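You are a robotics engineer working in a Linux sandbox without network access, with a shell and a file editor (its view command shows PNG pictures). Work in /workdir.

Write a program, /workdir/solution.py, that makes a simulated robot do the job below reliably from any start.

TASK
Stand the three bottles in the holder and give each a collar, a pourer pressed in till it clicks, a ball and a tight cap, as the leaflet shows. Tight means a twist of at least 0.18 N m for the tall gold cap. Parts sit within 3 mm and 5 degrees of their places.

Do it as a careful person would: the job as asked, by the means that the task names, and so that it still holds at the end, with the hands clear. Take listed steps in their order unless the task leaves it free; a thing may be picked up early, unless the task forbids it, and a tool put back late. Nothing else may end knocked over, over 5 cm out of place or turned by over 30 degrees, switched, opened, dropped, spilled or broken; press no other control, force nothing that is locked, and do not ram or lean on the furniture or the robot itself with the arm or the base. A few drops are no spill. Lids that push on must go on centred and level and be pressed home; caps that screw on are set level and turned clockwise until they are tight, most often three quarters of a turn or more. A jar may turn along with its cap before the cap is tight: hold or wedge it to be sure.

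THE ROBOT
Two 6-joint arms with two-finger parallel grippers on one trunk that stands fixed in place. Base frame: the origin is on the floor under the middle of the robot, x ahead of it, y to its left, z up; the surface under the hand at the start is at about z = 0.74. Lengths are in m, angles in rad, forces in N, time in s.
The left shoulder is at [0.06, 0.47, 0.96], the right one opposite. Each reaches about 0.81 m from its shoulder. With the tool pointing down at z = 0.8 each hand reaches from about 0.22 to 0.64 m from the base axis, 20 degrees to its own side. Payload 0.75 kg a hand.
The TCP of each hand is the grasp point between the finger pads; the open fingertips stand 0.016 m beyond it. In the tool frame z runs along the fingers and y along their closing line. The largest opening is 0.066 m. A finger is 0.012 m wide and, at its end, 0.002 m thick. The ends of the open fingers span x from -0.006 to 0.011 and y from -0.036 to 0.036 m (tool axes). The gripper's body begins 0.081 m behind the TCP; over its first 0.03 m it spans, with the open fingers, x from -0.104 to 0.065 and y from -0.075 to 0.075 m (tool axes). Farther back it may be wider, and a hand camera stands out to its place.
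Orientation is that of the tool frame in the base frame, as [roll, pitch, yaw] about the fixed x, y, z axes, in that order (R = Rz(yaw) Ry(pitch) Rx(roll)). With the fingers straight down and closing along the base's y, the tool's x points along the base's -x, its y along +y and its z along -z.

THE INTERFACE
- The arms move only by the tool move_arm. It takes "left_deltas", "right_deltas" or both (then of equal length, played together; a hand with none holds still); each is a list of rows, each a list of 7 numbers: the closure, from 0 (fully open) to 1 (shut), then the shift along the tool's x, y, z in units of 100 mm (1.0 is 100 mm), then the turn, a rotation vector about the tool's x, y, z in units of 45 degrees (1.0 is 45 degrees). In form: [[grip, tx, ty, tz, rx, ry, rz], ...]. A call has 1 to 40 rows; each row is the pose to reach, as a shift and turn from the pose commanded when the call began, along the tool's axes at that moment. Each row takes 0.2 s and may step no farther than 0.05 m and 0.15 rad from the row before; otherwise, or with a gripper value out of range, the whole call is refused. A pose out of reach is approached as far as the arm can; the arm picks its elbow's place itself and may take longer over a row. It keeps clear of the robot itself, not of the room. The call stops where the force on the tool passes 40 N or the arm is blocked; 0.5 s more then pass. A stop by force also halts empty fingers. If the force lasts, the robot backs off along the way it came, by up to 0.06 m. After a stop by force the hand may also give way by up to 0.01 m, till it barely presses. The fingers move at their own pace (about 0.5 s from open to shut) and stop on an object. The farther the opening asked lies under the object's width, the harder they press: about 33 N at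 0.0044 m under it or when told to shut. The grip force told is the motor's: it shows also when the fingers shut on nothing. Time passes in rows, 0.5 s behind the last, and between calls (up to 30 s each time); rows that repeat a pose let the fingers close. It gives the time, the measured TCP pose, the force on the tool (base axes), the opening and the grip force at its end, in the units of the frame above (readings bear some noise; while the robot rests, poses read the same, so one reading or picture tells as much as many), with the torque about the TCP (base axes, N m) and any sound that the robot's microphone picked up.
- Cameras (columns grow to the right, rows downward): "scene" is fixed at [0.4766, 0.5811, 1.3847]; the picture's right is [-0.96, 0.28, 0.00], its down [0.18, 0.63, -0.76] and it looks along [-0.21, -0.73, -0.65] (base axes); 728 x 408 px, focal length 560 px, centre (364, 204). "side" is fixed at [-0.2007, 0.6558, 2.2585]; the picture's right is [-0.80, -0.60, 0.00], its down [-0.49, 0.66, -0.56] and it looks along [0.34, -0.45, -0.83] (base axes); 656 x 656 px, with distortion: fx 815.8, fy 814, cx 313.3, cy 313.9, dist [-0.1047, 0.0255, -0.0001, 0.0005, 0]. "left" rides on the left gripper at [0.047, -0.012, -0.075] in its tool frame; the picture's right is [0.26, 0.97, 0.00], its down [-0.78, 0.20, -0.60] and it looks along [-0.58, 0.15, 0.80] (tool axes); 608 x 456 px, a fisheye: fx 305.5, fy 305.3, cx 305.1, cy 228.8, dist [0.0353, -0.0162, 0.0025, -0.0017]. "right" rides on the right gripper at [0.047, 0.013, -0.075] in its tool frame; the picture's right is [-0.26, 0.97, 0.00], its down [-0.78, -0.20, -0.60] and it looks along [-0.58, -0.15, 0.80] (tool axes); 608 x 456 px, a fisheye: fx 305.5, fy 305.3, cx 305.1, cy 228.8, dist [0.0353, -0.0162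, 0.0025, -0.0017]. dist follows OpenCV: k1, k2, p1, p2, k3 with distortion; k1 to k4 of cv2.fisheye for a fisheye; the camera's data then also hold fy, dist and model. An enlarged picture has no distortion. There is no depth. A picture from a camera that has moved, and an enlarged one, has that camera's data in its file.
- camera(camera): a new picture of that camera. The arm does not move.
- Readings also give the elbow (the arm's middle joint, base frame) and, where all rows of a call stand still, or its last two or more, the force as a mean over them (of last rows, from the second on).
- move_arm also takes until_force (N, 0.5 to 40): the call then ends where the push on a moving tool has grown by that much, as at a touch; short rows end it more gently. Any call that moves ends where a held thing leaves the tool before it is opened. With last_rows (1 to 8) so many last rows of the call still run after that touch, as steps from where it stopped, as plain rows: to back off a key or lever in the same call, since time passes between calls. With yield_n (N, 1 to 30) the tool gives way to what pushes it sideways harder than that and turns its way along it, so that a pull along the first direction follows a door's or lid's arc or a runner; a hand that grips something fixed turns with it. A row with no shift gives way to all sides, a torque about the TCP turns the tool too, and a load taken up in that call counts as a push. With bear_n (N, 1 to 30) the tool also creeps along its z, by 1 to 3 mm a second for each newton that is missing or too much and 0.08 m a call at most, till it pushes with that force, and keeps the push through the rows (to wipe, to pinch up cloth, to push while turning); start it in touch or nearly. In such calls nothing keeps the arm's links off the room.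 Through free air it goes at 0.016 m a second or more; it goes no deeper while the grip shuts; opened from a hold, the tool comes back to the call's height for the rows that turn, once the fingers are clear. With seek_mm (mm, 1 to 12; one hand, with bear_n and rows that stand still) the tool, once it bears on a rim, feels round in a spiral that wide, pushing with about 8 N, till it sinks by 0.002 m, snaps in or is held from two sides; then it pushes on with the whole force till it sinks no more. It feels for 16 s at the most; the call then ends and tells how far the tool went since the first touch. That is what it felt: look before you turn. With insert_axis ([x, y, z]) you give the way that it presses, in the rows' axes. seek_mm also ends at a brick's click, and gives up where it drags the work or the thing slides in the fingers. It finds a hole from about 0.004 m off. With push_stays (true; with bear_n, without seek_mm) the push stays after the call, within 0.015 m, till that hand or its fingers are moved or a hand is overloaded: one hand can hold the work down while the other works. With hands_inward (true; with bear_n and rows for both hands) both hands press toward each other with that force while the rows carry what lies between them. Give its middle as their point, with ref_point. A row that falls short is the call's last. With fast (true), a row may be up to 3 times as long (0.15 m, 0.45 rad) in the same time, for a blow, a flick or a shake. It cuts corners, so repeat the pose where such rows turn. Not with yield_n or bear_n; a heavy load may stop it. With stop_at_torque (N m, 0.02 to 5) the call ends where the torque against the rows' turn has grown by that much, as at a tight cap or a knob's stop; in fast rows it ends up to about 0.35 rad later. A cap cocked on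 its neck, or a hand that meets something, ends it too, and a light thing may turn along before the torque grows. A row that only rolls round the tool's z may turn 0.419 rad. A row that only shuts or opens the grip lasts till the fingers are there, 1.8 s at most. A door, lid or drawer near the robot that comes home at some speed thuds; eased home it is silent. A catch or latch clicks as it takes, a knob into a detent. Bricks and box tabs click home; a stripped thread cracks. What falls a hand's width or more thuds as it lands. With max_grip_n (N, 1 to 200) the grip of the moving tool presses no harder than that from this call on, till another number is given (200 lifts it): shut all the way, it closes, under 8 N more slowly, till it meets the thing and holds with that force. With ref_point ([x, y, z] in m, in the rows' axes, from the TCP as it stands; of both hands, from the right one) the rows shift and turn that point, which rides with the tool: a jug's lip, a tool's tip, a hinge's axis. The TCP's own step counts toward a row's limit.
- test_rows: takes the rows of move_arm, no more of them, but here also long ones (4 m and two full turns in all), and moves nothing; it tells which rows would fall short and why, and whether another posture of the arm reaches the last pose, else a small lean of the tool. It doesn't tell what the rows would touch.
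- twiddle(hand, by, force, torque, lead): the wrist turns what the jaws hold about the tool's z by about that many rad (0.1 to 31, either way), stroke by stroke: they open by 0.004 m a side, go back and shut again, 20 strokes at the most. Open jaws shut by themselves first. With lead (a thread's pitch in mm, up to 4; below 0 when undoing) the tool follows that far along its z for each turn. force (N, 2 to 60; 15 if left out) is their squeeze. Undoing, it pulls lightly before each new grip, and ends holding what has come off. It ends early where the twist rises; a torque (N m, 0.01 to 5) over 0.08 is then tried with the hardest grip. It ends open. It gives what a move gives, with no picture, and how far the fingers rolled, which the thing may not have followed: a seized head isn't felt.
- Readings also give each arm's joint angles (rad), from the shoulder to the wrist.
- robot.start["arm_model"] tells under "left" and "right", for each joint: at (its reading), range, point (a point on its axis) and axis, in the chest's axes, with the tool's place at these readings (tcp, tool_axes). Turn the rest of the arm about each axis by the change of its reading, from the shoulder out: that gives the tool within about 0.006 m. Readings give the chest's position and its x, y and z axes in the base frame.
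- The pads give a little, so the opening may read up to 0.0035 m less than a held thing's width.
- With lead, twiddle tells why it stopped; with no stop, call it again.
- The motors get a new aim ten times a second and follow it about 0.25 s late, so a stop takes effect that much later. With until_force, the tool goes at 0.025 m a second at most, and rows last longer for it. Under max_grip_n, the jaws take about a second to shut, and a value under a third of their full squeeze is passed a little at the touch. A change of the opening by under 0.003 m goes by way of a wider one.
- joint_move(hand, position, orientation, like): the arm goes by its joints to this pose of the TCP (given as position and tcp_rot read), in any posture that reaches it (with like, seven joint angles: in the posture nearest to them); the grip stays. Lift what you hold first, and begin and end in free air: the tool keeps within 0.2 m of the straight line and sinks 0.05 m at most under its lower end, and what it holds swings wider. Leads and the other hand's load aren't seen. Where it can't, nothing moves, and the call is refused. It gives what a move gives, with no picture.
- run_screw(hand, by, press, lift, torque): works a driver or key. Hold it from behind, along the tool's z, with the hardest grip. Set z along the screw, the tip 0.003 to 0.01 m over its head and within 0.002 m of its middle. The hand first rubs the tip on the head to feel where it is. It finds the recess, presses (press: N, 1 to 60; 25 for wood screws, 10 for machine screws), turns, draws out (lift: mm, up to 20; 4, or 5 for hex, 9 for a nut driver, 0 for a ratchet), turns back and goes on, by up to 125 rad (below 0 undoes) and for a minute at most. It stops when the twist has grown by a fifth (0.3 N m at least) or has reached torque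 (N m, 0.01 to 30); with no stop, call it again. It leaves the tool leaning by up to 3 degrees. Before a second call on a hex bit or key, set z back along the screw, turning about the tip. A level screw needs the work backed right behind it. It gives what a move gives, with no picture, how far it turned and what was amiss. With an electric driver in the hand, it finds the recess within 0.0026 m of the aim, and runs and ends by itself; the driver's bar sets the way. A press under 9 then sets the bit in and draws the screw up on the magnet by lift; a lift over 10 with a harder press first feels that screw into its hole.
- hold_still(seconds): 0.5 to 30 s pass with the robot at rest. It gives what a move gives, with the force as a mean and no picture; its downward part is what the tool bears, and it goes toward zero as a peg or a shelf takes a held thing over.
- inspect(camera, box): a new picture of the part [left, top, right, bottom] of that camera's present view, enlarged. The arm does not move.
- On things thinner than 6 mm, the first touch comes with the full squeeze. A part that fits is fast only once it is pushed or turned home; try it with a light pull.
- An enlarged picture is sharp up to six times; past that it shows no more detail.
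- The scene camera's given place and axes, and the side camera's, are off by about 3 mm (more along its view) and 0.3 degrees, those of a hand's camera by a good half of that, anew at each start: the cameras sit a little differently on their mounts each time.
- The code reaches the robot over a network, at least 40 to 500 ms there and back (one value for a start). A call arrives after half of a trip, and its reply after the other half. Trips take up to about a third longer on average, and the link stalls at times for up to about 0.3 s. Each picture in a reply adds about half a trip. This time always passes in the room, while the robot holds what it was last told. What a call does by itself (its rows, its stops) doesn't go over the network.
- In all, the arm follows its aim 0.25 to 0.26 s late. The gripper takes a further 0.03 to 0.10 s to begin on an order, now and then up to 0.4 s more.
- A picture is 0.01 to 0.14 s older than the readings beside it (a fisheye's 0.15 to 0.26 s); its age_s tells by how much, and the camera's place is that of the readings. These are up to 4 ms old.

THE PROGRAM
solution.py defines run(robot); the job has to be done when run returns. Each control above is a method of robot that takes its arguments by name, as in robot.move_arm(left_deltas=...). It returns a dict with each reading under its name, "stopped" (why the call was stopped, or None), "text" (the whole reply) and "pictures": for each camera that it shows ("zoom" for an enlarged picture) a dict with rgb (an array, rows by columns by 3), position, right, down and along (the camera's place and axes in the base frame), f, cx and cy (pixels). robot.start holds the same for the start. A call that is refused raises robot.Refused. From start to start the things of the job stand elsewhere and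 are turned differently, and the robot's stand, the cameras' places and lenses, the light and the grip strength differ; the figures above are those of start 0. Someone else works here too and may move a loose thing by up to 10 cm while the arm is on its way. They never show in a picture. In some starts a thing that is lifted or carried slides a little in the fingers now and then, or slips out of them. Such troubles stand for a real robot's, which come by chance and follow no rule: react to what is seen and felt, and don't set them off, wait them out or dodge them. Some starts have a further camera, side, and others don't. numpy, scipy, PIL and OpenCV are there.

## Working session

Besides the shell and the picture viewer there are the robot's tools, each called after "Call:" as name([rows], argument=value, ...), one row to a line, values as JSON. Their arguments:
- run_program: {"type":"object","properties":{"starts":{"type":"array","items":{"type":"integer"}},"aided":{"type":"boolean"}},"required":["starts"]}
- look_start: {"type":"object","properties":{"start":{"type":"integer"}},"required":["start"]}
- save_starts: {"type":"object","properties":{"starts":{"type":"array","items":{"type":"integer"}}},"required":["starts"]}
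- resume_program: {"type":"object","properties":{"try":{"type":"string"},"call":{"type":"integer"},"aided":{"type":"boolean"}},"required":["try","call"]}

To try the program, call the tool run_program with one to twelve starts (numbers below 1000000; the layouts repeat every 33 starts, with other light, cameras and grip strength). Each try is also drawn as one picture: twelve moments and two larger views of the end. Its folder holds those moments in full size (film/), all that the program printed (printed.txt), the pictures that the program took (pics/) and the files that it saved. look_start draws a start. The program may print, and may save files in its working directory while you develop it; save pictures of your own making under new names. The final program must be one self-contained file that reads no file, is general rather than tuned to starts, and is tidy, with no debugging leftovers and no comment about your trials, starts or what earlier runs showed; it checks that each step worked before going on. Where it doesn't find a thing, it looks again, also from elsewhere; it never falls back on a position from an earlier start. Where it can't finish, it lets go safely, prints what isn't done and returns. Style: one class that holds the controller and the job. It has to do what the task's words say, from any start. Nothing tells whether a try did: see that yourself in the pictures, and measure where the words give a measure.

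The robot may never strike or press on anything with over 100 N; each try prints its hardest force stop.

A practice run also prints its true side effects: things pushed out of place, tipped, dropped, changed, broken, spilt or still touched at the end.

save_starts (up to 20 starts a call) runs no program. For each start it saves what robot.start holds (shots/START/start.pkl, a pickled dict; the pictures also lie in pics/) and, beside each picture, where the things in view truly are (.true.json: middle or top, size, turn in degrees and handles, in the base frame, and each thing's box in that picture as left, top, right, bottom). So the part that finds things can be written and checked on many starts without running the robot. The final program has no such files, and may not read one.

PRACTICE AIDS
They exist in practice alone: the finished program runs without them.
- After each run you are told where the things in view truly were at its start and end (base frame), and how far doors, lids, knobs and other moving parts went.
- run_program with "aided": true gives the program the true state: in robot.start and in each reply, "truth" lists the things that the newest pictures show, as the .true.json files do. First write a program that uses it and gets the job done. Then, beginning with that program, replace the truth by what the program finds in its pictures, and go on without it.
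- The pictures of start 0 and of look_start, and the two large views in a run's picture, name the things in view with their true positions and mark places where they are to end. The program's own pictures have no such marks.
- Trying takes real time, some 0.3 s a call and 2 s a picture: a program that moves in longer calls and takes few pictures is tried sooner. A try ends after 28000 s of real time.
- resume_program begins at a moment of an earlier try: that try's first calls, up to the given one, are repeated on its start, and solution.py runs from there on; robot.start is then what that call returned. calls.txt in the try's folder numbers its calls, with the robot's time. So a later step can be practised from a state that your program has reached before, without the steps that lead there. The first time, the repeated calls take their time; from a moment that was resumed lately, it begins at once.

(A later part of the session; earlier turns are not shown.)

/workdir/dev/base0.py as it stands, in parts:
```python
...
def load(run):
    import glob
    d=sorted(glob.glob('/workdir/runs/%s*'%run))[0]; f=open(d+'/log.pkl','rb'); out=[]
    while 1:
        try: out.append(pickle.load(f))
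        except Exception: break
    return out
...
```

View /workdir/runs/045_start225/film.png

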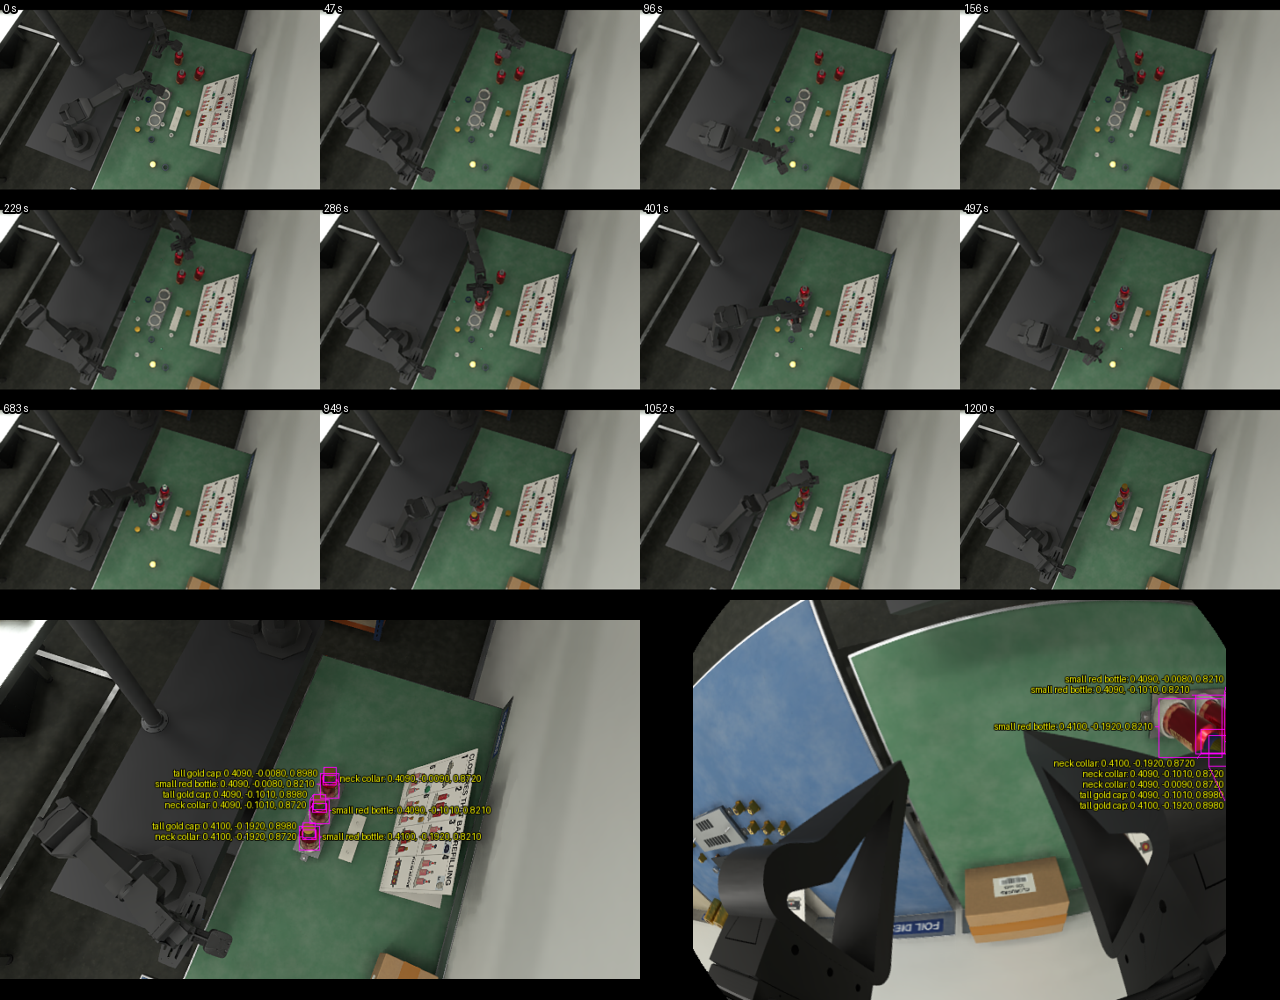

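Call:
run_program(starts=[330,333,335,337,338,340,343,344,346,347,349,351])

```text
start 330: the program ran to its end; ended at 909 s after 512 calls; force stops 0; side effects: none; picture: runs/046_start330/film.png
truly, at the start (base frame, m): small red bottle middle [0.509, 0.172, 0.815], turned -25.0 degrees; neck collar middle [0.317, -0.258, 0.746], turned -42.0 degrees; valve ball middle [0.437, -0.194, 0.746], turned -162.0 degrees; small red bottle middle [0.238, 0.017, 0.815], turned -108.0 degrees; neck collar middle [0.39, -0.504, 0.746], turned -143.0 degrees; valve ball middle [0.515, 0.039, 0.746], turned 129.0 degrees; small red bottle middle [0.447, 0.079, 0.815], turned 71.0 degrees; neck collar middle [0.45, -0.406, 0.746], turned 27.0 degrees; valve ball middle [0.553, -0.107, 0.746], turned -100.0 degrees; pourer middle [0.257, -0.144, 0.753], turned 143.0 degrees; tall gold cap middle [0.565, -0.413, 0.759], turned 127.0 degrees; pourer middle [0.525, -0.317, 0.753], turned -3.0 degrees; tall gold cap middle [0.42, -0.304, 0.759], turned -87.0 degrees; pourer middle [0.409, -0.252, 0.753], turned -12.0 degrees; tall gold cap middle [0.263, -0.347, 0.759], turned 118.0 degrees; ball rest middle [0.485, -0.08, 0.744], turned -90.0 degrees
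truly, at the end (base frame, m): small red bottle middle [0.36, -0.051, 0.821], turned 116.0 degrees; neck collar middle [0.361, 0.042, 0.872], turned -7.0 degrees; valve ball middle [0.36, -0.05, 0.906], turned 35.0 degrees; small red bottle middle [0.36, -0.142, 0.821], turned 46.0 degrees; neck collar middle [0.36, -0.142, 0.872], turned 79.0 degrees; valve ball middle [0.361, 0.042, 0.906], turned -3.0 degrees; small red bottle middle [0.36, 0.042, 0.821], turned -132.0 degrees; neck collar middle [0.359, -0.05, 0.872], turned -124.0 degrees; valve ball middle [0.36, -0.143, 0.906], turned 114.0 degrees; pourer middle [0.36, -0.142, 0.898], turned -54.0 degrees; tall gold cap middle [0.36, -0.142, 0.898], turned 152.0 degrees; pourer middle [0.36, 0.042, 0.898], turned 154.0 degrees; tall gold cap middle [0.36, -0.051, 0.898], turned -75.0 degrees; pourer middle [0.36, -0.051, 0.898], turned 179.0 degrees; tall gold cap middle [0.36, 0.042, 0.898], turned 56.0 degrees
All three bottles are finished.

start 333: the program ran to its end; ended at 959 s after 497 calls; force stops 0; side effects: none; picture: runs/046_start333/film.png
truly, at the start (base frame, m): small red bottle middle [0.3, 0.038, 0.815], turned -28.0 degrees; neck collar middle [0.279, -0.224, 0.746], turned -125.0 degrees; valve ball middle [0.52, -0.274, 0.752], turned 111.0 degrees; small red bottle middle [0.318, 0.164, 0.815], turned -108.0 degrees; neck collar middle [0.378, -0.48, 0.746], turned 6.0 degrees; valve ball middle [0.373, -0.02, 0.746], turned 74.0 degrees; small red bottle middle [0.554, -0.033, 0.815], turned 26.0 degrees; neck collar middle [0.675, -0.452, 0.746], turned -129.0 degrees; valve ball middle [0.627, -0.624, 0.746], turned -84.0 degrees; pourer middle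 [0.583, -0.106, 0.753], turned 6.0 degrees; tall gold cap middle [0.508, -0.453, 0.759], turned 3.0 degrees; pourer middle [0.245, -0.331, 0.753], turned -171.0 degrees; tall gold cap middle [0.602, -0.222, 0.759], turned 120.0 degrees; pourer middle [0.566, -0.46, 0.753], turned -79.0 degrees; tall gold cap middle [0.366, -0.549, 0.759], turned -28.0 degrees; ball rest middle [0.516, -0.241, 0.744], turned -104.0 degrees
truly, at the end (base frame, m): small red bottle middle [0.41, -0.292, 0.821], turned 101.0 degrees; neck collar middle [0.409, -0.2, 0.872], turned 41.0 degrees; valve ball middle [0.41, -0.108, 0.906], turned -62.0 degrees; small red bottle middle [0.41, -0.109, 0.821], turned 93.0 degrees; neck collar middle [0.41, -0.291, 0.872], turned -154.0 degrees; valve ball middle [0.409, -0.2, 0.906], turned -153.0 degrees; small red bottle middle [0.41, -0.201, 0.821], turned -157.0 degrees; neck collar middle [0.41, -0.109, 0.872], turned 93.0 degrees; valve ball middle [0.411, -0.291, 0.906], turned 93.0 degrees; pourer middle [0.41, -0.109, 0.898], turned -164.0 degrees; tall gold cap middle [0.41, -0.109, 0.898], turned 34.0 degrees; pourer middle [0.41, -0.292, 0.898], turned 9.0 degrees; tall gold cap middle [0.41, -0.292, 0.898], turned 108.0 degrees; pourer middle [0.41, -0.201, 0.898], turned 140.0 degrees; tall gold cap middle [0.41, -0.201, 0.898], turned 21.0 degrees
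Trying again: a collar is not where it was.
All three bottles are finished.

start 335: the program ran to its end; ended at 1175 s after 562 calls; force stops 0; side effects: none; picture: runs/046_start335/film.png
truly, at the start (base frame, m): small red bottle middle [0.502, 0.348, 0.815], turned 75.0 degrees; neck collar middle [0.393, -0.371, 0.746], turned 26.0 degrees; valve ball middle [0.533, 0.065, 0.746], turned 78.0 degrees; small red bottle middle [0.307, 0.342, 0.815], turned -33.0 degrees; neck collar middle [0.248, -0.111, 0.746], turned -162.0 degrees; valve ball middle [0.492, -0.348, 0.746], turned 97.0 degrees; small red bottle middle [0.471, 0.078, 0.815], turned -9.0 degrees; neck collar middle [0.359, -0.269, 0.746], turned 159.0 degrees; valve ball middle [0.266, -0.002, 0.746], turned -147.0 degrees; pourer middle [0.54, -0.247, 0.753], turned 1.0 degrees; tall gold cap middle [0.291, -0.441, 0.759], turned 108.0 degrees; pourer middle [0.309, -0.36, 0.753], turned -81.0 degrees; tall gold cap middle [0.441, -0.269, 0.759], turned 77.0 degrees; pourer middle [0.289, -0.196, 0.753], turned 92.0 degrees; tall gold cap middle [0.236, -0.21, 0.759], turned -167.0 degrees; ball rest middle [0.485, -0.08, 0.744], turned -90.0 degrees
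truly, at the end (base frame, m): small red bottle middle [0.359, -0.143, 0.821], turned -132.0 degrees; neck collar middle [0.36, 0.043, 0.872], turned 24.0 degrees; valve ball middle [0.36, 0.043, 0.906], turned 169.0 degrees; small red bottle middle [0.36, 0.043, 0.821], turned 108.0 degrees; neck collar middle [0.359, -0.05, 0.872], turned 18.0 degrees; small red bottle middle [0.36, -0.05, 0.821], turned 151.0 degrees; neck collar middle [0.359, -0.142, 0.872], turned -23.0 degrees; valve ball middle [0.359, -0.051, 0.906], turned 13.0 degrees; pourer middle [0.36, 0.043, 0.898], turned -149.0 degrees; tall gold cap middle [0.359, -0.143, 0.898], turned 128.0 degrees; pourer middle [0.36, -0.05, 0.898], turned 128.0 degrees; tall gold cap middle [0.36, -0.05, 0.898], turned 101.0 degrees; pourer middle [0.359, -0.143, 0.898], turned -105.0 degrees; tall gold cap middle [0.36, 0.043, 0.898], turned 55.0 degrees
Trying again: the left arm was stopped: stopped in row 8 (left hand): the held thing left the tool; the commanded pose is now the measured one.
All three bottles are finished.

start 337: the program ran to its end; ended at 978 s after 508 calls; force stops 0; side effects: none; picture: runs/046_start337/film.png
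truly, at the start (base frame, m): small red bottle middle [0.478, 0.228, 0.815], turned 170.0 degrees; neck collar middle [0.428, -0.139, 0.746], turned 0.0 degrees; valve ball middle [0.406, 0.083, 0.746], turned -123.0 degrees; small red bottle middle [0.225, 0.008, 0.815], turned 22.0 degrees; neck collar middle [0.273, -0.133, 0.746], turned 170.0 degrees; valve ball middle [0.283, 0.099, 0.746], turned -101.0 degrees; small red bottle middle [0.382, 0.162, 0.815], turned -105.0 degrees; neck collar middle [0.509, -0.529, 0.746], turned 18.0 degrees; valve ball middle [0.327, -0.431, 0.746], turned 34.0 degrees; pourer middle [0.421, -0.272, 0.753], turned 109.0 degrees; tall gold cap middle [0.364, -0.379, 0.759], turned -166.0 degrees; pourer middle [0.6, -0.344, 0.753], turned -17.0 degrees; tall gold cap middle [0.483, -0.294, 0.759], turned 163.0 degrees; pourer middle [0.281, -0.289, 0.753], turned 74.0 degrees; tall gold cap middle [0.55, -0.227, 0.759], turned -105.0 degrees; ball rest middle [0.485, -0.13, 0.744], turned -90.0 degrees
truly, at the end (base frame, m): small red bottle middle [0.361, -0.1, 0.821], turned -37.0 degrees; neck collar middle [0.361, -0.1, 0.872], turned -167.0 degrees; valve ball middle [0.359, -0.008, 0.906], turned 137.0 degrees; small red bottle middle [0.361, -0.192, 0.821], turned 170.0 degrees; neck collar middle [0.36, -0.008, 0.872], turned -6.0 degrees; valve ball middle [0.361, -0.101, 0.906], turned 42.0 degrees; small red bottle middle [0.36, -0.008, 0.821], turned 59.0 degrees; neck collar middle [0.361, -0.192, 0.872], turned -114.0 degrees; valve ball middle [0.36, -0.192, 0.906], turned 173.0 degrees; pourer middle [0.361, -0.1, 0.898], turned -47.0 degrees; tall gold cap middle [0.361, -0.192, 0.898], turned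 -146.0 degrees; pourer middle [0.361, -0.192, 0.898], turned -170.0 degrees; tall gold cap middle [0.361, -0.1, 0.898], turned -172.0 degrees; pourer middle [0.36, -0.008, 0.898], turned -81.0 degrees; tall gold cap middle [0.36, -0.008, 0.898], turned -78.0 degrees
Trying again: a ball did not go in.
All three bottles are finished.

start 338: the program ran to its end; ended at 924 s after 498 calls; force stops 0; side effects: none; picture: runs/046_start338/film.png
truly, at the start (base frame, m): small red bottle middle [0.287, 0.145, 0.815], turned 81.0 degrees; neck collar middle [0.366, -0.306, 0.746], turned -72.0 degrees; valve ball middle [0.433, -0.382, 0.746], turned 23.0 degrees; small red bottle middle [0.476, 0.259, 0.815], turned -105.0 degrees; neck collar middle [0.275, -0.333, 0.746], turned -8.0 degrees; valve ball middle [0.548, -0.129, 0.746], turned -94.0 degrees; small red bottle middle [0.573, 0.177, 0.815], turned 5.0 degrees; neck collar middle [0.353, -0.424, 0.746], turned 162.0 degrees; valve ball middle [0.352, 0.079, 0.746], turned 164.0 degrees; pourer middle [0.505, -0.404, 0.753], turned -2.0 degrees; tall gold cap middle [0.479, 0.028, 0.759], turned -13.0 degrees; pourer middle [0.359, -0.506, 0.753], turned -82.0 degrees; tall gold cap middle [0.664, -0.376, 0.759], turned 17.0 degrees; pourer middle [0.277, -0.167, 0.753], turned -62.0 degrees; tall gold cap middle [0.574, -0.428, 0.759], turned 42.0 degrees; ball rest middle [0.485, -0.13, 0.744], turned -90.0 degrees
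truly, at the end (base frame, m): small red bottle middle [0.359, -0.192, 0.821], turned -121.0 degrees; neck collar middle [0.359, -0.192, 0.872], turned 116.0 degrees; valve ball middle [0.358, -0.193, 0.906], turned -102.0 degrees; small red bottle middle [0.36, -0.009, 0.821], turned 30.0 degrees; neck collar middle [0.359, -0.009, 0.872], turned -175.0 degrees; valve ball middle [0.36, -0.101, 0.906], turned 143.0 degrees; small red bottle middle [0.361, -0.1, 0.821], turned 155.0 degrees; neck collar middle [0.361, -0.1, 0.872], turned 11.0 degrees; valve ball middle [0.36, -0.009, 0.906], turned -33.0 degrees; pourer middle [0.361, -0.1, 0.898], turned -151.0 degrees; tall gold cap middle [0.36, -0.009, 0.898], turned -44.0 degrees; pourer middle [0.36, -0.009, 0.898], turned -134.0 degrees; tall gold cap middle [0.359, -0.192, 0.898], turned 38.0 degrees; pourer middle [0.359, -0.192, 0.898], turned 96.0 degrees; tall gold cap middle [0.361, -0.1, 0.898], turned 71.0 degrees
Trying again: something is in the way of the right hand.
All three bottles are finished.

start 340: the program ran to its end; ended at 1153 s after 547 calls; force stops 0; side effects: none; picture: runs/046_start340/film.png
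truly, at the start (base frame, m): small red bottle middle [0.352, 0.245, 0.815], turned -29.0 degrees; neck collar middle [0.306, -0.593, 0.746], turned 108.0 degrees; small red bottle middle [0.351, 0.098, 0.815], turned -109.0 degrees; neck collar middle [0.514, -0.6, 0.746], turned 58.0 degrees; valve ball middle [0.309, -0.271, 0.746], turned -138.0 degrees; small red bottle middle [0.534, 0.144, 0.815], turned 23.0 degrees; neck collar middle [0.658, -0.382, 0.746], turned 138.0 degrees; valve ball middle [0.539, -0.186, 0.746], turned -93.0 degrees; pourer middle [0.571, -0.402, 0.753], turned 69.0 degrees; tall gold cap middle [0.628, -0.613, 0.759], turned -90.0 degrees; pourer middle [0.343, -0.358, 0.753], turned -155.0 degrees; tall gold cap middle [0.671, -0.266, 0.759], turned -172.0 degrees; pourer middle [0.54, -0.472, 0.753], turned -129.0 degrees; tall gold cap middle [0.662, -0.445, 0.759], turned -179.0 degrees; ball rest middle [0.585, -0.23, 0.744], turned -90.0 degrees
truly, at the end (base frame, m): small red bottle middle [0.461, -0.2, 0.821], turned -133.0 degrees; neck collar middle [0.461, -0.199, 0.872], turned -18.0 degrees; small red bottle middle [0.46, -0.292, 0.821], turned 22.0 degrees; neck collar middle [0.459, -0.107, 0.872], turned -57.0 degrees; valve ball middle [0.46, -0.2, 0.906], turned 33.0 degrees; small red bottle middle [0.46, -0.108, 0.821], turned -151.0 degrees; neck collar middle [0.459, -0.291, 0.872], turned -34.0 degrees; valve ball middle [0.46, -0.107, 0.906], turned 152.0 degrees; pourer middle [0.46, -0.108, 0.898], turned -66.0 degrees; tall gold cap middle [0.46, -0.108, 0.898], turned -30.0 degrees; pourer middle [0.46, -0.292, 0.898], turned 18.0 degrees; tall gold cap middle [0.46, -0.292, 0.898], turned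 162.0 degrees; pourer middle [0.461, -0.2, 0.898], turned 87.0 degrees; tall gold cap middle [0.461, -0.2, 0.898], turned -160.0 degrees
Trying again: a cap is not where it was.
All three bottles are finished.

start 343: the program ran to its end; ended at 920 s after 525 calls; force stops 0; side effects: none; picture: runs/046_start343/film.png
truly, at the start (base frame, m): small red bottle middle [0.332, 0.071, 0.815], turned -140.0 degrees; neck collar middle [0.493, -0.513, 0.746], turned 121.0 degrees; valve ball middle [0.269, -0.105, 0.746], turned -137.0 degrees; small red bottle middle [0.288, 0.195, 0.815], turned 120.0 degrees; neck collar middle [0.444, -0.366, 0.746], turned -93.0 degrees; valve ball middle [0.303, -0.059, 0.746], turned -160.0 degrees; small red bottle middle [0.533, 0.307, 0.815], turned -68.0 degrees; neck collar middle [0.681, -0.366, 0.746], turned -50.0 degrees; valve ball middle [0.48, 0.064, 0.746], turned -76.0 degrees; pourer middle [0.588, -0.304, 0.753], turned 72.0 degrees; tall gold cap middle [0.426, -0.295, 0.759], turned 177.0 degrees; pourer middle [0.319, -0.211, 0.753], turned 163.0 degrees; tall gold cap middle [0.247, -0.358, 0.759], turned 108.0 degrees; pourer middle [0.576, -0.394, 0.753], turned 180.0 degrees; tall gold cap middle [0.446, -0.423, 0.759], turned 1.0 degrees; ball rest middle [0.535, -0.13, 0.744], turned -90.0 degrees
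truly, at the end (base frame, m): small red bottle middle [0.41, -0.191, 0.821], turned 20.0 degrees; neck collar middle [0.41, -0.1, 0.872], turned -6.0 degrees; valve ball middle [0.41, -0.191, 0.906], turned -26.0 degrees; small red bottle middle [0.41, -0.1, 0.821], turned -47.0 degrees; neck collar middle [0.411, -0.192, 0.872], turned 116.0 degrees; valve ball middle [0.409, -0.1, 0.906], turned 67.0 degrees; small red bottle middle [0.41, -0.008, 0.821], turned -1.0 degrees; neck collar middle [0.41, -0.007, 0.872], turned 178.0 degrees; valve ball middle [0.41, -0.009, 0.906], turned 114.0 degrees; pourer middle [0.41, -0.1, 0.898], turned -86.0 degrees; tall gold cap middle [0.41, -0.1, 0.898], turned -177.0 degrees; pourer middle [0.41, -0.008, 0.898], turned 71.0 degrees; tall gold cap middle [0.41, -0.008, 0.898], turned 46.0 degrees; pourer middle [0.41, -0.191, 0.898], turned 39.0 degrees; tall gold cap middle [0.41, -0.191, 0.898], turned 32.0 degrees
Trying again: a collar is not where it was.
Trying again: a collar is not where it was.
All three bottles are finished.

start 344: the program ran to its end; ended at 989 s after 490 calls; force stops 0; side effects: none; picture: runs/046_start344/film.png
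truly, at the start (base frame, m): small red bottle middle [0.304, -0.065, 0.815], turned -22.0 degrees; neck collar middle [0.248, -0.204, 0.746], turned -46.0 degrees; valve ball middle [0.323, -0.146, 0.746], turned 69.0 degrees; small red bottle middle [0.306, 0.128, 0.815], turned 50.0 degrees; neck collar middle [0.36, -0.323, 0.746], turned -84.0 degrees; valve ball middle [0.331, 0.028, 0.746], turned -69.0 degrees; small red bottle middle [0.509, 0.12, 0.815], turned 129.0 degrees; neck collar middle [0.493, -0.204, 0.746], turned -110.0 degrees; valve ball middle [0.39, -0.268, 0.746], turned 140.0 degrees; pourer middle [0.489, -0.278, 0.753], turned -76.0 degrees; tall gold cap middle [0.345, -0.462, 0.759], turned 112.0 degrees; pourer middle [0.327, -0.204, 0.753], turned 120.0 degrees; tall gold cap middle [0.595, -0.248, 0.759], turned 97.0 degrees; pourer middle [0.398, -0.468, 0.753], turned 92.0 degrees; tall gold cap middle [0.625, -0.417, 0.759], turned -69.0 degrees; ball rest middle [0.535, -0.08, 0.744], turned -90.0 degrees
truly, at the end (base frame, m): small red bottle middle [0.41, -0.143, 0.821], turned 131.0 degrees; neck collar middle [0.41, 0.042, 0.872], turned -27.0 degrees; valve ball middle [0.409, -0.143, 0.906], turned -89.0 degrees; small red bottle middle [0.41, 0.043, 0.821], turned -142.0 degrees; neck collar middle [0.409, -0.143, 0.872], turned 107.0 degrees; small red bottle middle [0.411, -0.05, 0.821], turned -50.0 degrees; neck collar middle [0.411, -0.05, 0.872], turned 90.0 degrees; valve ball middle [0.411, -0.051, 0.906], turned 20.0 degrees; pourer middle [0.41, -0.143, 0.898], turned 117.0 degrees; tall gold cap middle [0.411, -0.05, 0.898], turned 127.0 degrees; pourer middle [0.41, 0.043, 0.898], turned -100.0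 degrees; tall gold cap middle [0.41, 0.043, 0.898], turned 116.0 degrees; pourer middle [0.411, -0.05, 0.898], turned -36.0 degrees; tall gold cap middle [0.41, -0.143, 0.898], turned -48.0 degrees
All three bottles are finished.

start 346: the program ran to its end; ended at 872 s after 500 calls; force stops 0; side effects: none; picture: runs/046_start346/film.png
truly, at the start (base frame, m): small red bottle middle [0.396, 0.097, 0.815], turned 152.0 degrees; neck collar middle [0.293, -0.458, 0.746], turned 3.0 degrees; valve ball middle [0.388, -0.031, 0.746], turned 55.0 degrees; small red bottle middle [0.27, 0.006, 0.815], turned -102.0 degrees; neck collar middle [0.395, -0.489, 0.746], turned 23.0 degrees; valve ball middle [0.239, -0.062, 0.746], turned 82.0 degrees; small red bottle middle [0.254, 0.158, 0.815], turned 151.0 degrees; neck collar middle [0.575, -0.472, 0.746], turned -67.0 degrees; valve ball middle [0.228, -0.15, 0.746], turned -44.0 degrees; pourer middle [0.446, -0.052, 0.753], turned 93.0 degrees; tall gold cap middle [0.424, -0.17, 0.759], turned 2.0 degrees; pourer middle [0.247, -0.248, 0.753], turned 131.0 degrees; tall gold cap middle [0.38, -0.587, 0.759], turned -20.0 degrees; pourer middle [0.461, -0.386, 0.753], turned -142.0 degrees; tall gold cap middle [0.666, -0.436, 0.759], turned -139.0 degrees; ball rest middle [0.485, -0.23, 0.744], turned -90.0 degrees
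truly, at the end (base frame, m): small red bottle middle [0.361, -0.108, 0.821], turned -28.0 degrees; neck collar middle [0.361, -0.2, 0.872], turned -142.0 degrees; valve ball middle [0.361, -0.2, 0.906], turned -146.0 degrees; small red bottle middle [0.361, -0.291, 0.821], turned 29.0 degrees; neck collar middle [0.361, -0.292, 0.872], turned -138.0 degrees; valve ball middle [0.361, -0.292, 0.906], turned -134.0 degrees; small red bottle middle [0.361, -0.2, 0.821], turned -45.0 degrees; neck collar middle [0.361, -0.109, 0.872], turned 161.0 degrees; valve ball middle [0.361, -0.108, 0.906], turned 79.0 degrees; pourer middle [0.361, -0.2, 0.898], turned -89.0 degrees; tall gold cap middle [0.361, -0.2, 0.898], turned 0.0 degrees; pourer middle [0.361, -0.108, 0.898], turned -48.0 degrees; tall gold cap middle [0.361, -0.108, 0.898], turned 41.0 degrees; pourer middle [0.361, -0.291, 0.898], turned 48.0 degrees; tall gold cap middle [0.361, -0.291, 0.898], turned -126.0 degrees
All three bottles are finished.

start 347: the program ran to its end; ended at 1181 s after 505 calls; force stops 0; side effects: none; picture: runs/046_start347/film.png
truly, at the start (base frame, m): small red bottle middle [0.291, 0.157, 0.815], turned -76.0 degrees; neck collar middle [0.437, 0.143, 0.746], turned 154.0 degrees; valve ball middle [0.28, 0.083, 0.746], turned 41.0 degrees; small red bottle middle [0.478, 0.341, 0.815], turned 69.0 degrees; neck collar middle [0.321, -0.459, 0.746], turned 75.0 degrees; valve ball middle [0.261, -0.176, 0.746], turned -105.0 degrees; small red bottle middle [0.494, 0.448, 0.815], turned -9.0 degrees; neck collar middle [0.577, -0.421, 0.746], turned -10.0 degrees; valve ball middle [0.445, -0.212, 0.746], turned -146.0 degrees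; pourer middle [0.427, -0.083, 0.753], turned -21.0 degrees; tall gold cap middle [0.397, -0.287, 0.759], turned 70.0 degrees; pourer middle [0.468, -0.328, 0.753], turned 30.0 degrees; tall gold cap middle [0.51, -0.173, 0.759], turned 160.0 degrees; pourer middle [0.485, -0.257, 0.753], turned 89.0 degrees; tall gold cap middle [0.454, -0.415, 0.759], turned -82.0 degrees; ball rest middle [0.485, -0.03, 0.744], turned -90.0 degrees
truly, at the end (base frame, m): small red bottle middle [0.36, 0.093, 0.821], turned 98.0 degrees; neck collar middle [0.36, 0.092, 0.872], turned -44.0 degrees; small red bottle middle [0.36, -0.092, 0.821], turned 77.0 degrees; neck collar middle [0.36, 0.0, 0.872], turned -107.0 degrees; valve ball middle [0.361, 0.001, 0.906], turned 56.0 degrees; small red bottle middle [0.36, 0.0, 0.821], turned 102.0 degrees; neck collar middle [0.359, -0.092, 0.872], turned -142.0 degrees; valve ball middle [0.359, -0.092, 0.906], turned 20.0 degrees; pourer middle [0.36, 0.093, 0.898], turned 90.0 degrees; tall gold cap middle [0.36, 0.0, 0.898], turned 73.0 degrees; pourer middle [0.36, 0.0, 0.898], turned -30.0 degrees; tall gold cap middle [0.36, 0.093, 0.898], turned -154.0 degrees; pourer middle [0.36, -0.092, 0.898], turned -65.0 degrees; tall gold cap middle [0.36, -0.092, 0.898], turned -54.0 degrees
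Trying again: a pourer is not where it was.
All three bottles are finished.

start 349: the program ran to its end; ended at 1132 s after 568 calls; force stops 0; side effects: none; picture: runs/046_start349/film.png
truly, at the start (base frame, m): small red bottle middle [0.467, -0.035, 0.815], turned -10.0 degrees; neck collar middle [0.578, -0.434, 0.746], turned 10.0 degrees; valve ball middle [0.437, -0.142, 0.746], turned 1.0 degrees; small red bottle middle [0.477, 0.238, 0.815], turned -56.0 degrees; neck collar middle [0.552, -0.267, 0.746], turned 6.0 degrees; valve ball middle [0.266, -0.077, 0.746], turned 157.0 degrees; small red bottle middle [0.355, 0.158, 0.815], turned 112.0 degrees; neck collar middle [0.242, -0.152, 0.746], turned 169.0 degrees; valve ball middle [0.191, -0.127, 0.746], turned -176.0 degrees; pourer middle [0.547, 0.026, 0.753], turned -82.0 degrees; tall gold cap middle [0.221, -0.295, 0.759], turned -80.0 degrees; pourer middle [0.483, -0.452, 0.753], turned -129.0 degrees; tall gold cap middle [0.32, -0.354, 0.759], turned -167.0 degrees; pourer middle [0.599, -0.522, 0.753], turned -27.0 degrees; tall gold cap middle [0.392, -0.375, 0.759], turned 163.0 degrees; ball rest middle [0.485, -0.18, 0.744], turned -90.0 degrees
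truly, at the end (base frame, m): small red bottle middle [0.359, -0.242, 0.821], turned 151.0 degrees; neck collar middle [0.361, -0.15, 0.872], turned -126.0 degrees; valve ball middle [0.361, -0.151, 0.906], turned 119.0 degrees; small red bottle middle [0.361, -0.058, 0.821], turned 104.0 degrees; neck collar middle [0.361, -0.058, 0.872], turned -164.0 degrees; valve ball middle [0.358, -0.242, 0.906], turned -113.0 degrees; small red bottle middle [0.36, -0.15, 0.821], turned -100.0 degrees; neck collar middle [0.36, -0.242, 0.872], turned -43.0 degrees; valve ball middle [0.36, -0.059, 0.906], turned -56.0 degrees; pourer middle [0.361, -0.058, 0.898], turned 56.0 degrees; tall gold cap middle [0.359, -0.242, 0.898], turned -88.0 degrees; pourer middle [0.359, -0.242, 0.898], turned 91.0 degrees; tall gold cap middle [0.361, -0.058, 0.898], turned -167.0 degrees; pourer middle [0.36, -0.15, 0.898], turned -151.0 degrees; tall gold cap middle [0.36, -0.15, 0.898], turned -170.0 degrees
Trying again: something is in the way of the left hand.
Trying again: the right arm was stopped: out of reach.
Trying again: the right arm was stopped: out of reach.
Trying again: the right arm was stopped: out of reach.
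All three bottles are finished.

start 351: the program ran to its end; ended at 968 s after 499 calls; force stops 0; side effects: none; picture: runs/046_start351/film.png
truly, at the start (base frame, m): small red bottle middle [0.287, 0.037, 0.815], turned 179.0 degrees; neck collar middle [0.529, -0.413, 0.746], turned -154.0 degrees; valve ball middle [0.288, -0.145, 0.746], turned 178.0 degrees; small red bottle middle [0.457, 0.089, 0.815], turned -125.0 degrees; neck collar middle [0.296, -0.45, 0.746], turned 115.0 degrees; valve ball middle [0.692, -0.364, 0.746], turned 0.0 degrees; small red bottle middle [0.441, 0.269, 0.815], turned -73.0 degrees; neck collar middle [0.4, -0.354, 0.746], turned -97.0 degrees; valve ball middle [0.585, 0.028, 0.746], turned 33.0 degrees; pourer middle [0.518, -0.308, 0.753], turned 23.0 degrees; tall gold cap middle [0.249, -0.092, 0.759], turned -29.0 degrees; pourer middle [0.455, -0.523, 0.753], turned 94.0 degrees; tall gold cap middle [0.594, -0.059, 0.759], turned 75.0 degrees; pourer middle [0.294, -0.197, 0.753], turned -35.0 degrees; tall gold cap middle [0.266, -0.328, 0.759], turned 134.0 degrees; ball rest middle [0.535, -0.13, 0.744], turned -90.0 degrees
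truly, at the end (base frame, m): small red bottle middle [0.41, -0.193, 0.821], turned -38.0 degrees; neck collar middle [0.41, -0.101, 0.872], turned 63.0 degrees; valve ball middle [0.411, -0.193, 0.906], turned -67.0 degrees; small red bottle middle [0.41, -0.101, 0.821], turned 42.0 degrees; neck collar middle [0.41, -0.008, 0.872], turned 80.0 degrees; valve ball middle [0.411, -0.101, 0.906], turned 162.0 degrees; small red bottle middle [0.41, -0.008, 0.821], turned 93.0 degrees; neck collar middle [0.41, -0.193, 0.872], turned 96.0 degrees; valve ball middle [0.41, -0.008, 0.906], turned 163.0 degrees; pourer middle [0.41, -0.008, 0.898], turned -168.0 degrees; tall gold cap middle [0.41, -0.101, 0.898], turned -58.0 degrees; pourer middle [0.41, -0.101, 0.898], turned -38.0 degrees; tall gold cap middle [0.41, -0.008, 0.898], turned 71.0 degrees; pourer middle [0.41, -0.193, 0.898], turned 126.0 degrees; tall gold cap middle [0.41, -0.193, 0.898], turned 130.0 degrees
All three bottles are finished.
```

```bash
cd /workdir; cmp solution.py bak/final_045.py && cmp solution.py runs/046_start335/solution.py && echo same; for s in 335 340 344 347 349; do echo $s $(ls runs/046_start$s/pics | grep -c png); done; ls runs/046_start335/pics | head -12; f=$(ls runs/046_start335/pics/*.json | sed -n 20p); echo $f; cat $f | tr -d ' \n' | cut -c1-600
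```

```text
same
335 78
340 77
344 73
347 74
349 79
000_left.json
000_left.png
000_right.json
000_right.png
000_scene.json
000_scene.png
000_side.json
000_side.png
005_right.json
005_right.png
007_right.json
007_right.png
runs/046_start335/pics/076_left.json
{"position":[0.4723,0.3584,0.9649],"right":[0.4117,0.9107,0.0344],"down":[0.7917,-0.3761,0.4815],"along":[0.4513,-0.171,-0.8758],"f":305.5,"cx":305.1,"cy":228.8,"fy":305.3,"dist":[0.0353,-0.0162,0.0025,-0.0017],"model":"fisheye","age_s":0.24}
```

View /workdir/runs/046_start335/film.png

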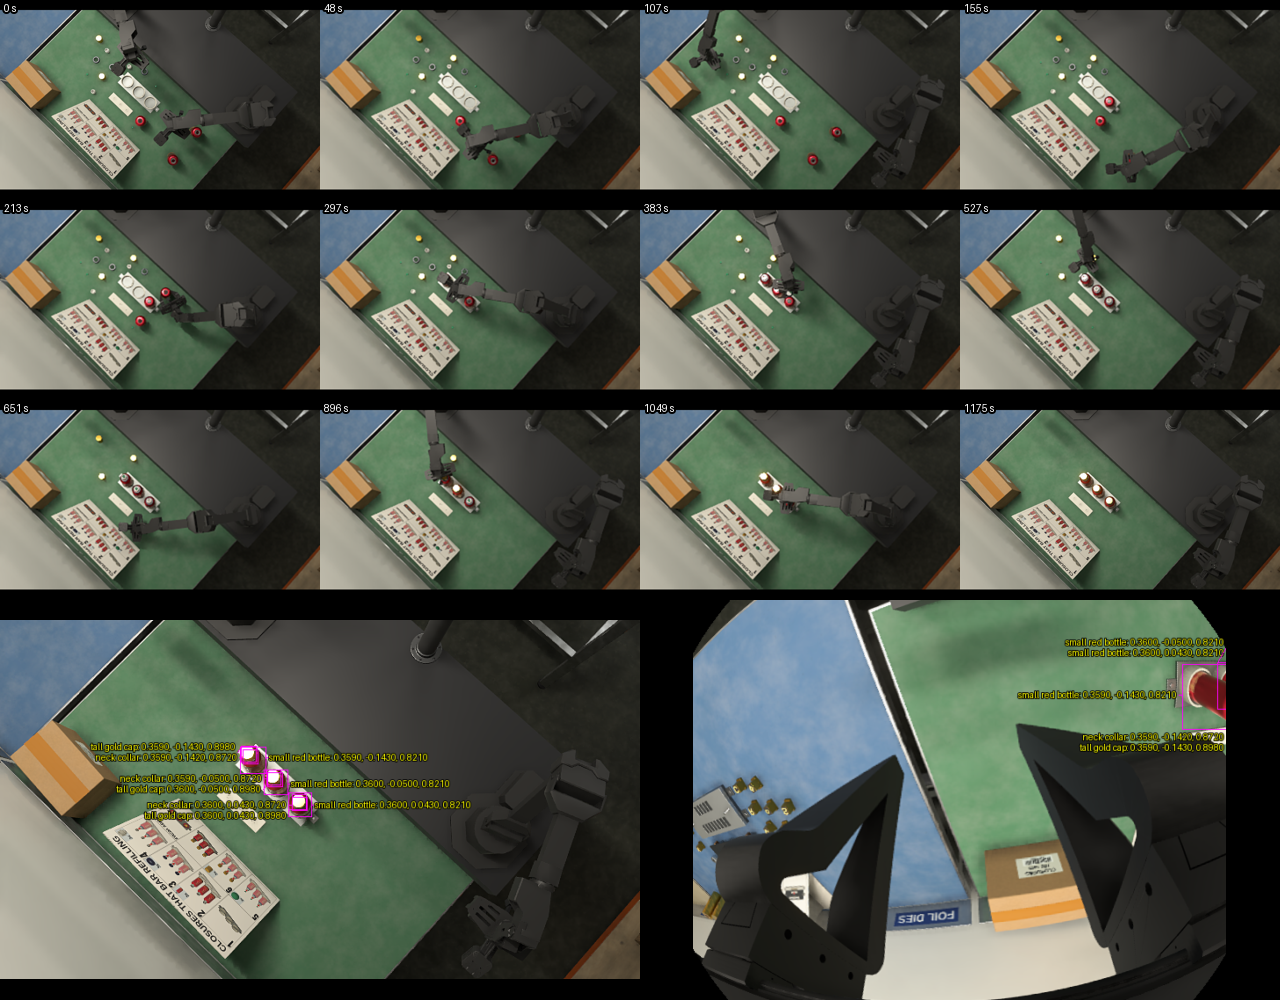

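```bash
cd /workdir; cat > tmp/ballchk.py <<'EOF'
import sys,glob,json,cv2,numpy as np
rows=[]
for a in sys.argv[1:]:
    run,x,y=a.split(':'); p=np.array([float(x),float(y),.906]); ims=[]
    for f in sorted(glob.glob('/workdir/runs/%s/pics/*.json'%run)):
        c=json.load(open(f))
        if c.get('model')!='fisheye': continue
        v=np.array([c['right'],c['down'],c['along']])@(p-c['position']); r=np.hypot(*v[:2]); t=np.arctan2(r,v[2])
        u=(v[:2]/r*t*c['f']+[c['cx'],c['cy']]).astype(int)
        if np.linalg.norm(v)<.17 and 0<u[0]<608 and 0<u[1]<260:
            im=cv2.copyMakeBorder(cv2.imread(f[:-4]+'png'),100,100,100,100,0)[u[1]:u[1]+200,u[0]:u[0]+200].copy()
            cv2.putText(im,run[9:]+':'+f.split('/')[-1][:3],(3,14),0,.45,(0,255,255)); ims.append(im)
    ims=ims[-7:]; rows.append(np.hstack([np.zeros((200,200,3),np.uint8)]*(7-len(ims))+ims))
cv2.imwrite('/workdir/tmp/ballchk.png',np.vstack(rows))
EOF
python tmp/ballchk.py 046_start335:0.359:-0.143 046_start340:0.46:-0.292 046_start344:0.41:0.043 046_start347:0.36:0.093; for s in 335 349; do echo $s; grep joint_move runs/046_start$s/calls.txt; done
```

```text
335
1 2.2 s joint_move
2 4.8 s joint_move
68 170.9 s joint_move
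349
1 2.6 s joint_move
2 5.1 s joint_move
308 598.2 s joint_move
311 602.3 s joint_move
314 606.2 s joint_move
```

View /workdir/tmp/ballchk.png

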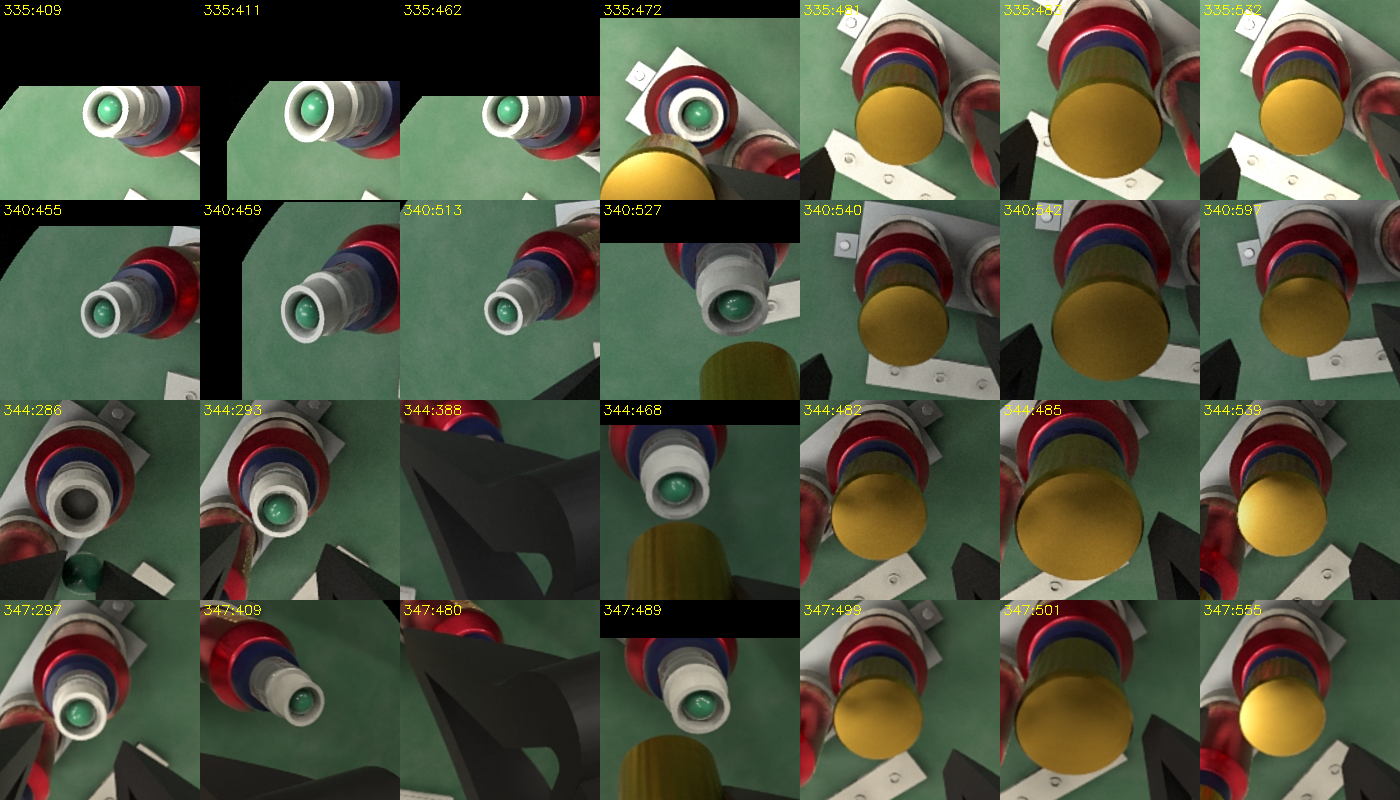

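```bash
cd /workdir; cat > tmp/near.py <<'EOF'
import sys,glob,json,cv2,numpy as np
rows=[]
for a in sys.argv[1:]:
    run,call=a.split(':'); cams=[int(l.split()[0]) for l in open('runs/%s/calls.txt'%run) if l.split()[-1]=='camera']
    fs=[f for f in sorted(glob.glob('runs/%s/pics/*.png'%run)) if '/000_' not in f]; k=np.searchsorted(cams,int(call)); ims=[]
    for f,n in list(zip(fs,cams))[k-2:k+2]:
        im=cv2.resize(cv2.imread(f),(380,285)); cv2.putText(im,'%s call %d'%(run[9:],n),(3,14),0,.5,(0,255,255)); ims.append(im)
        print(run,n,f.split('/')[-1],json.load(open(f[:-3]+'json'))['position'])
    rows.append(np.hstack(ims))
cv2.imwrite('tmp/near.png',np.vstack(rows))
EOF
python tmp/near.py 046_start335:68 046_start349:308; sed -n 298,320p runs/046_start349/calls.txt | tr '\n' ';'
```

```text
046_start335 58 074_left.png [0.4717, 0.3587, 0.9986]
046_start335 60 076_left.png [0.4723, 0.3584, 0.9649]
046_start335 70 087_left.png [0.4341, 0.3529, 1.0614]
046_start335 72 090_left.png [0.3861, 0.1805, 0.8576]
046_start349 303 343_right.png [0.3159, -0.1584, 1.0284]
046_start349 305 345_right.png [0.176, -0.1109, 0.8698]
046_start349 316 357_right.png [0.2724, -0.1373, 0.828]
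046_start349 318 359_right.png [0.2746, -0.1376, 0.8067]
298 578.0 s move_arm;299 579.4 s move_arm;300 580.5 s move_arm;301 581.9 s move_arm;302 583.7 s move_arm;303 584.1 s camera;304 588.0 s move_arm;305 588.3 s camera;306 595.5 s move_arm;307 597.1 s move_arm;308 598.2 s joint_move;309 599.6 s move_arm;310 601.2 s move_arm;311 602.3 s joint_move;312 603.5 s move_arm;313 605.1 s move_arm;314 606.2 s joint_move;315 608.7 s move_arm;316 609.1 s camera;317 611.5 s move_arm;318 611.9 s camera;319 613.3 s move_arm;320 614.6 s move_arm;
```

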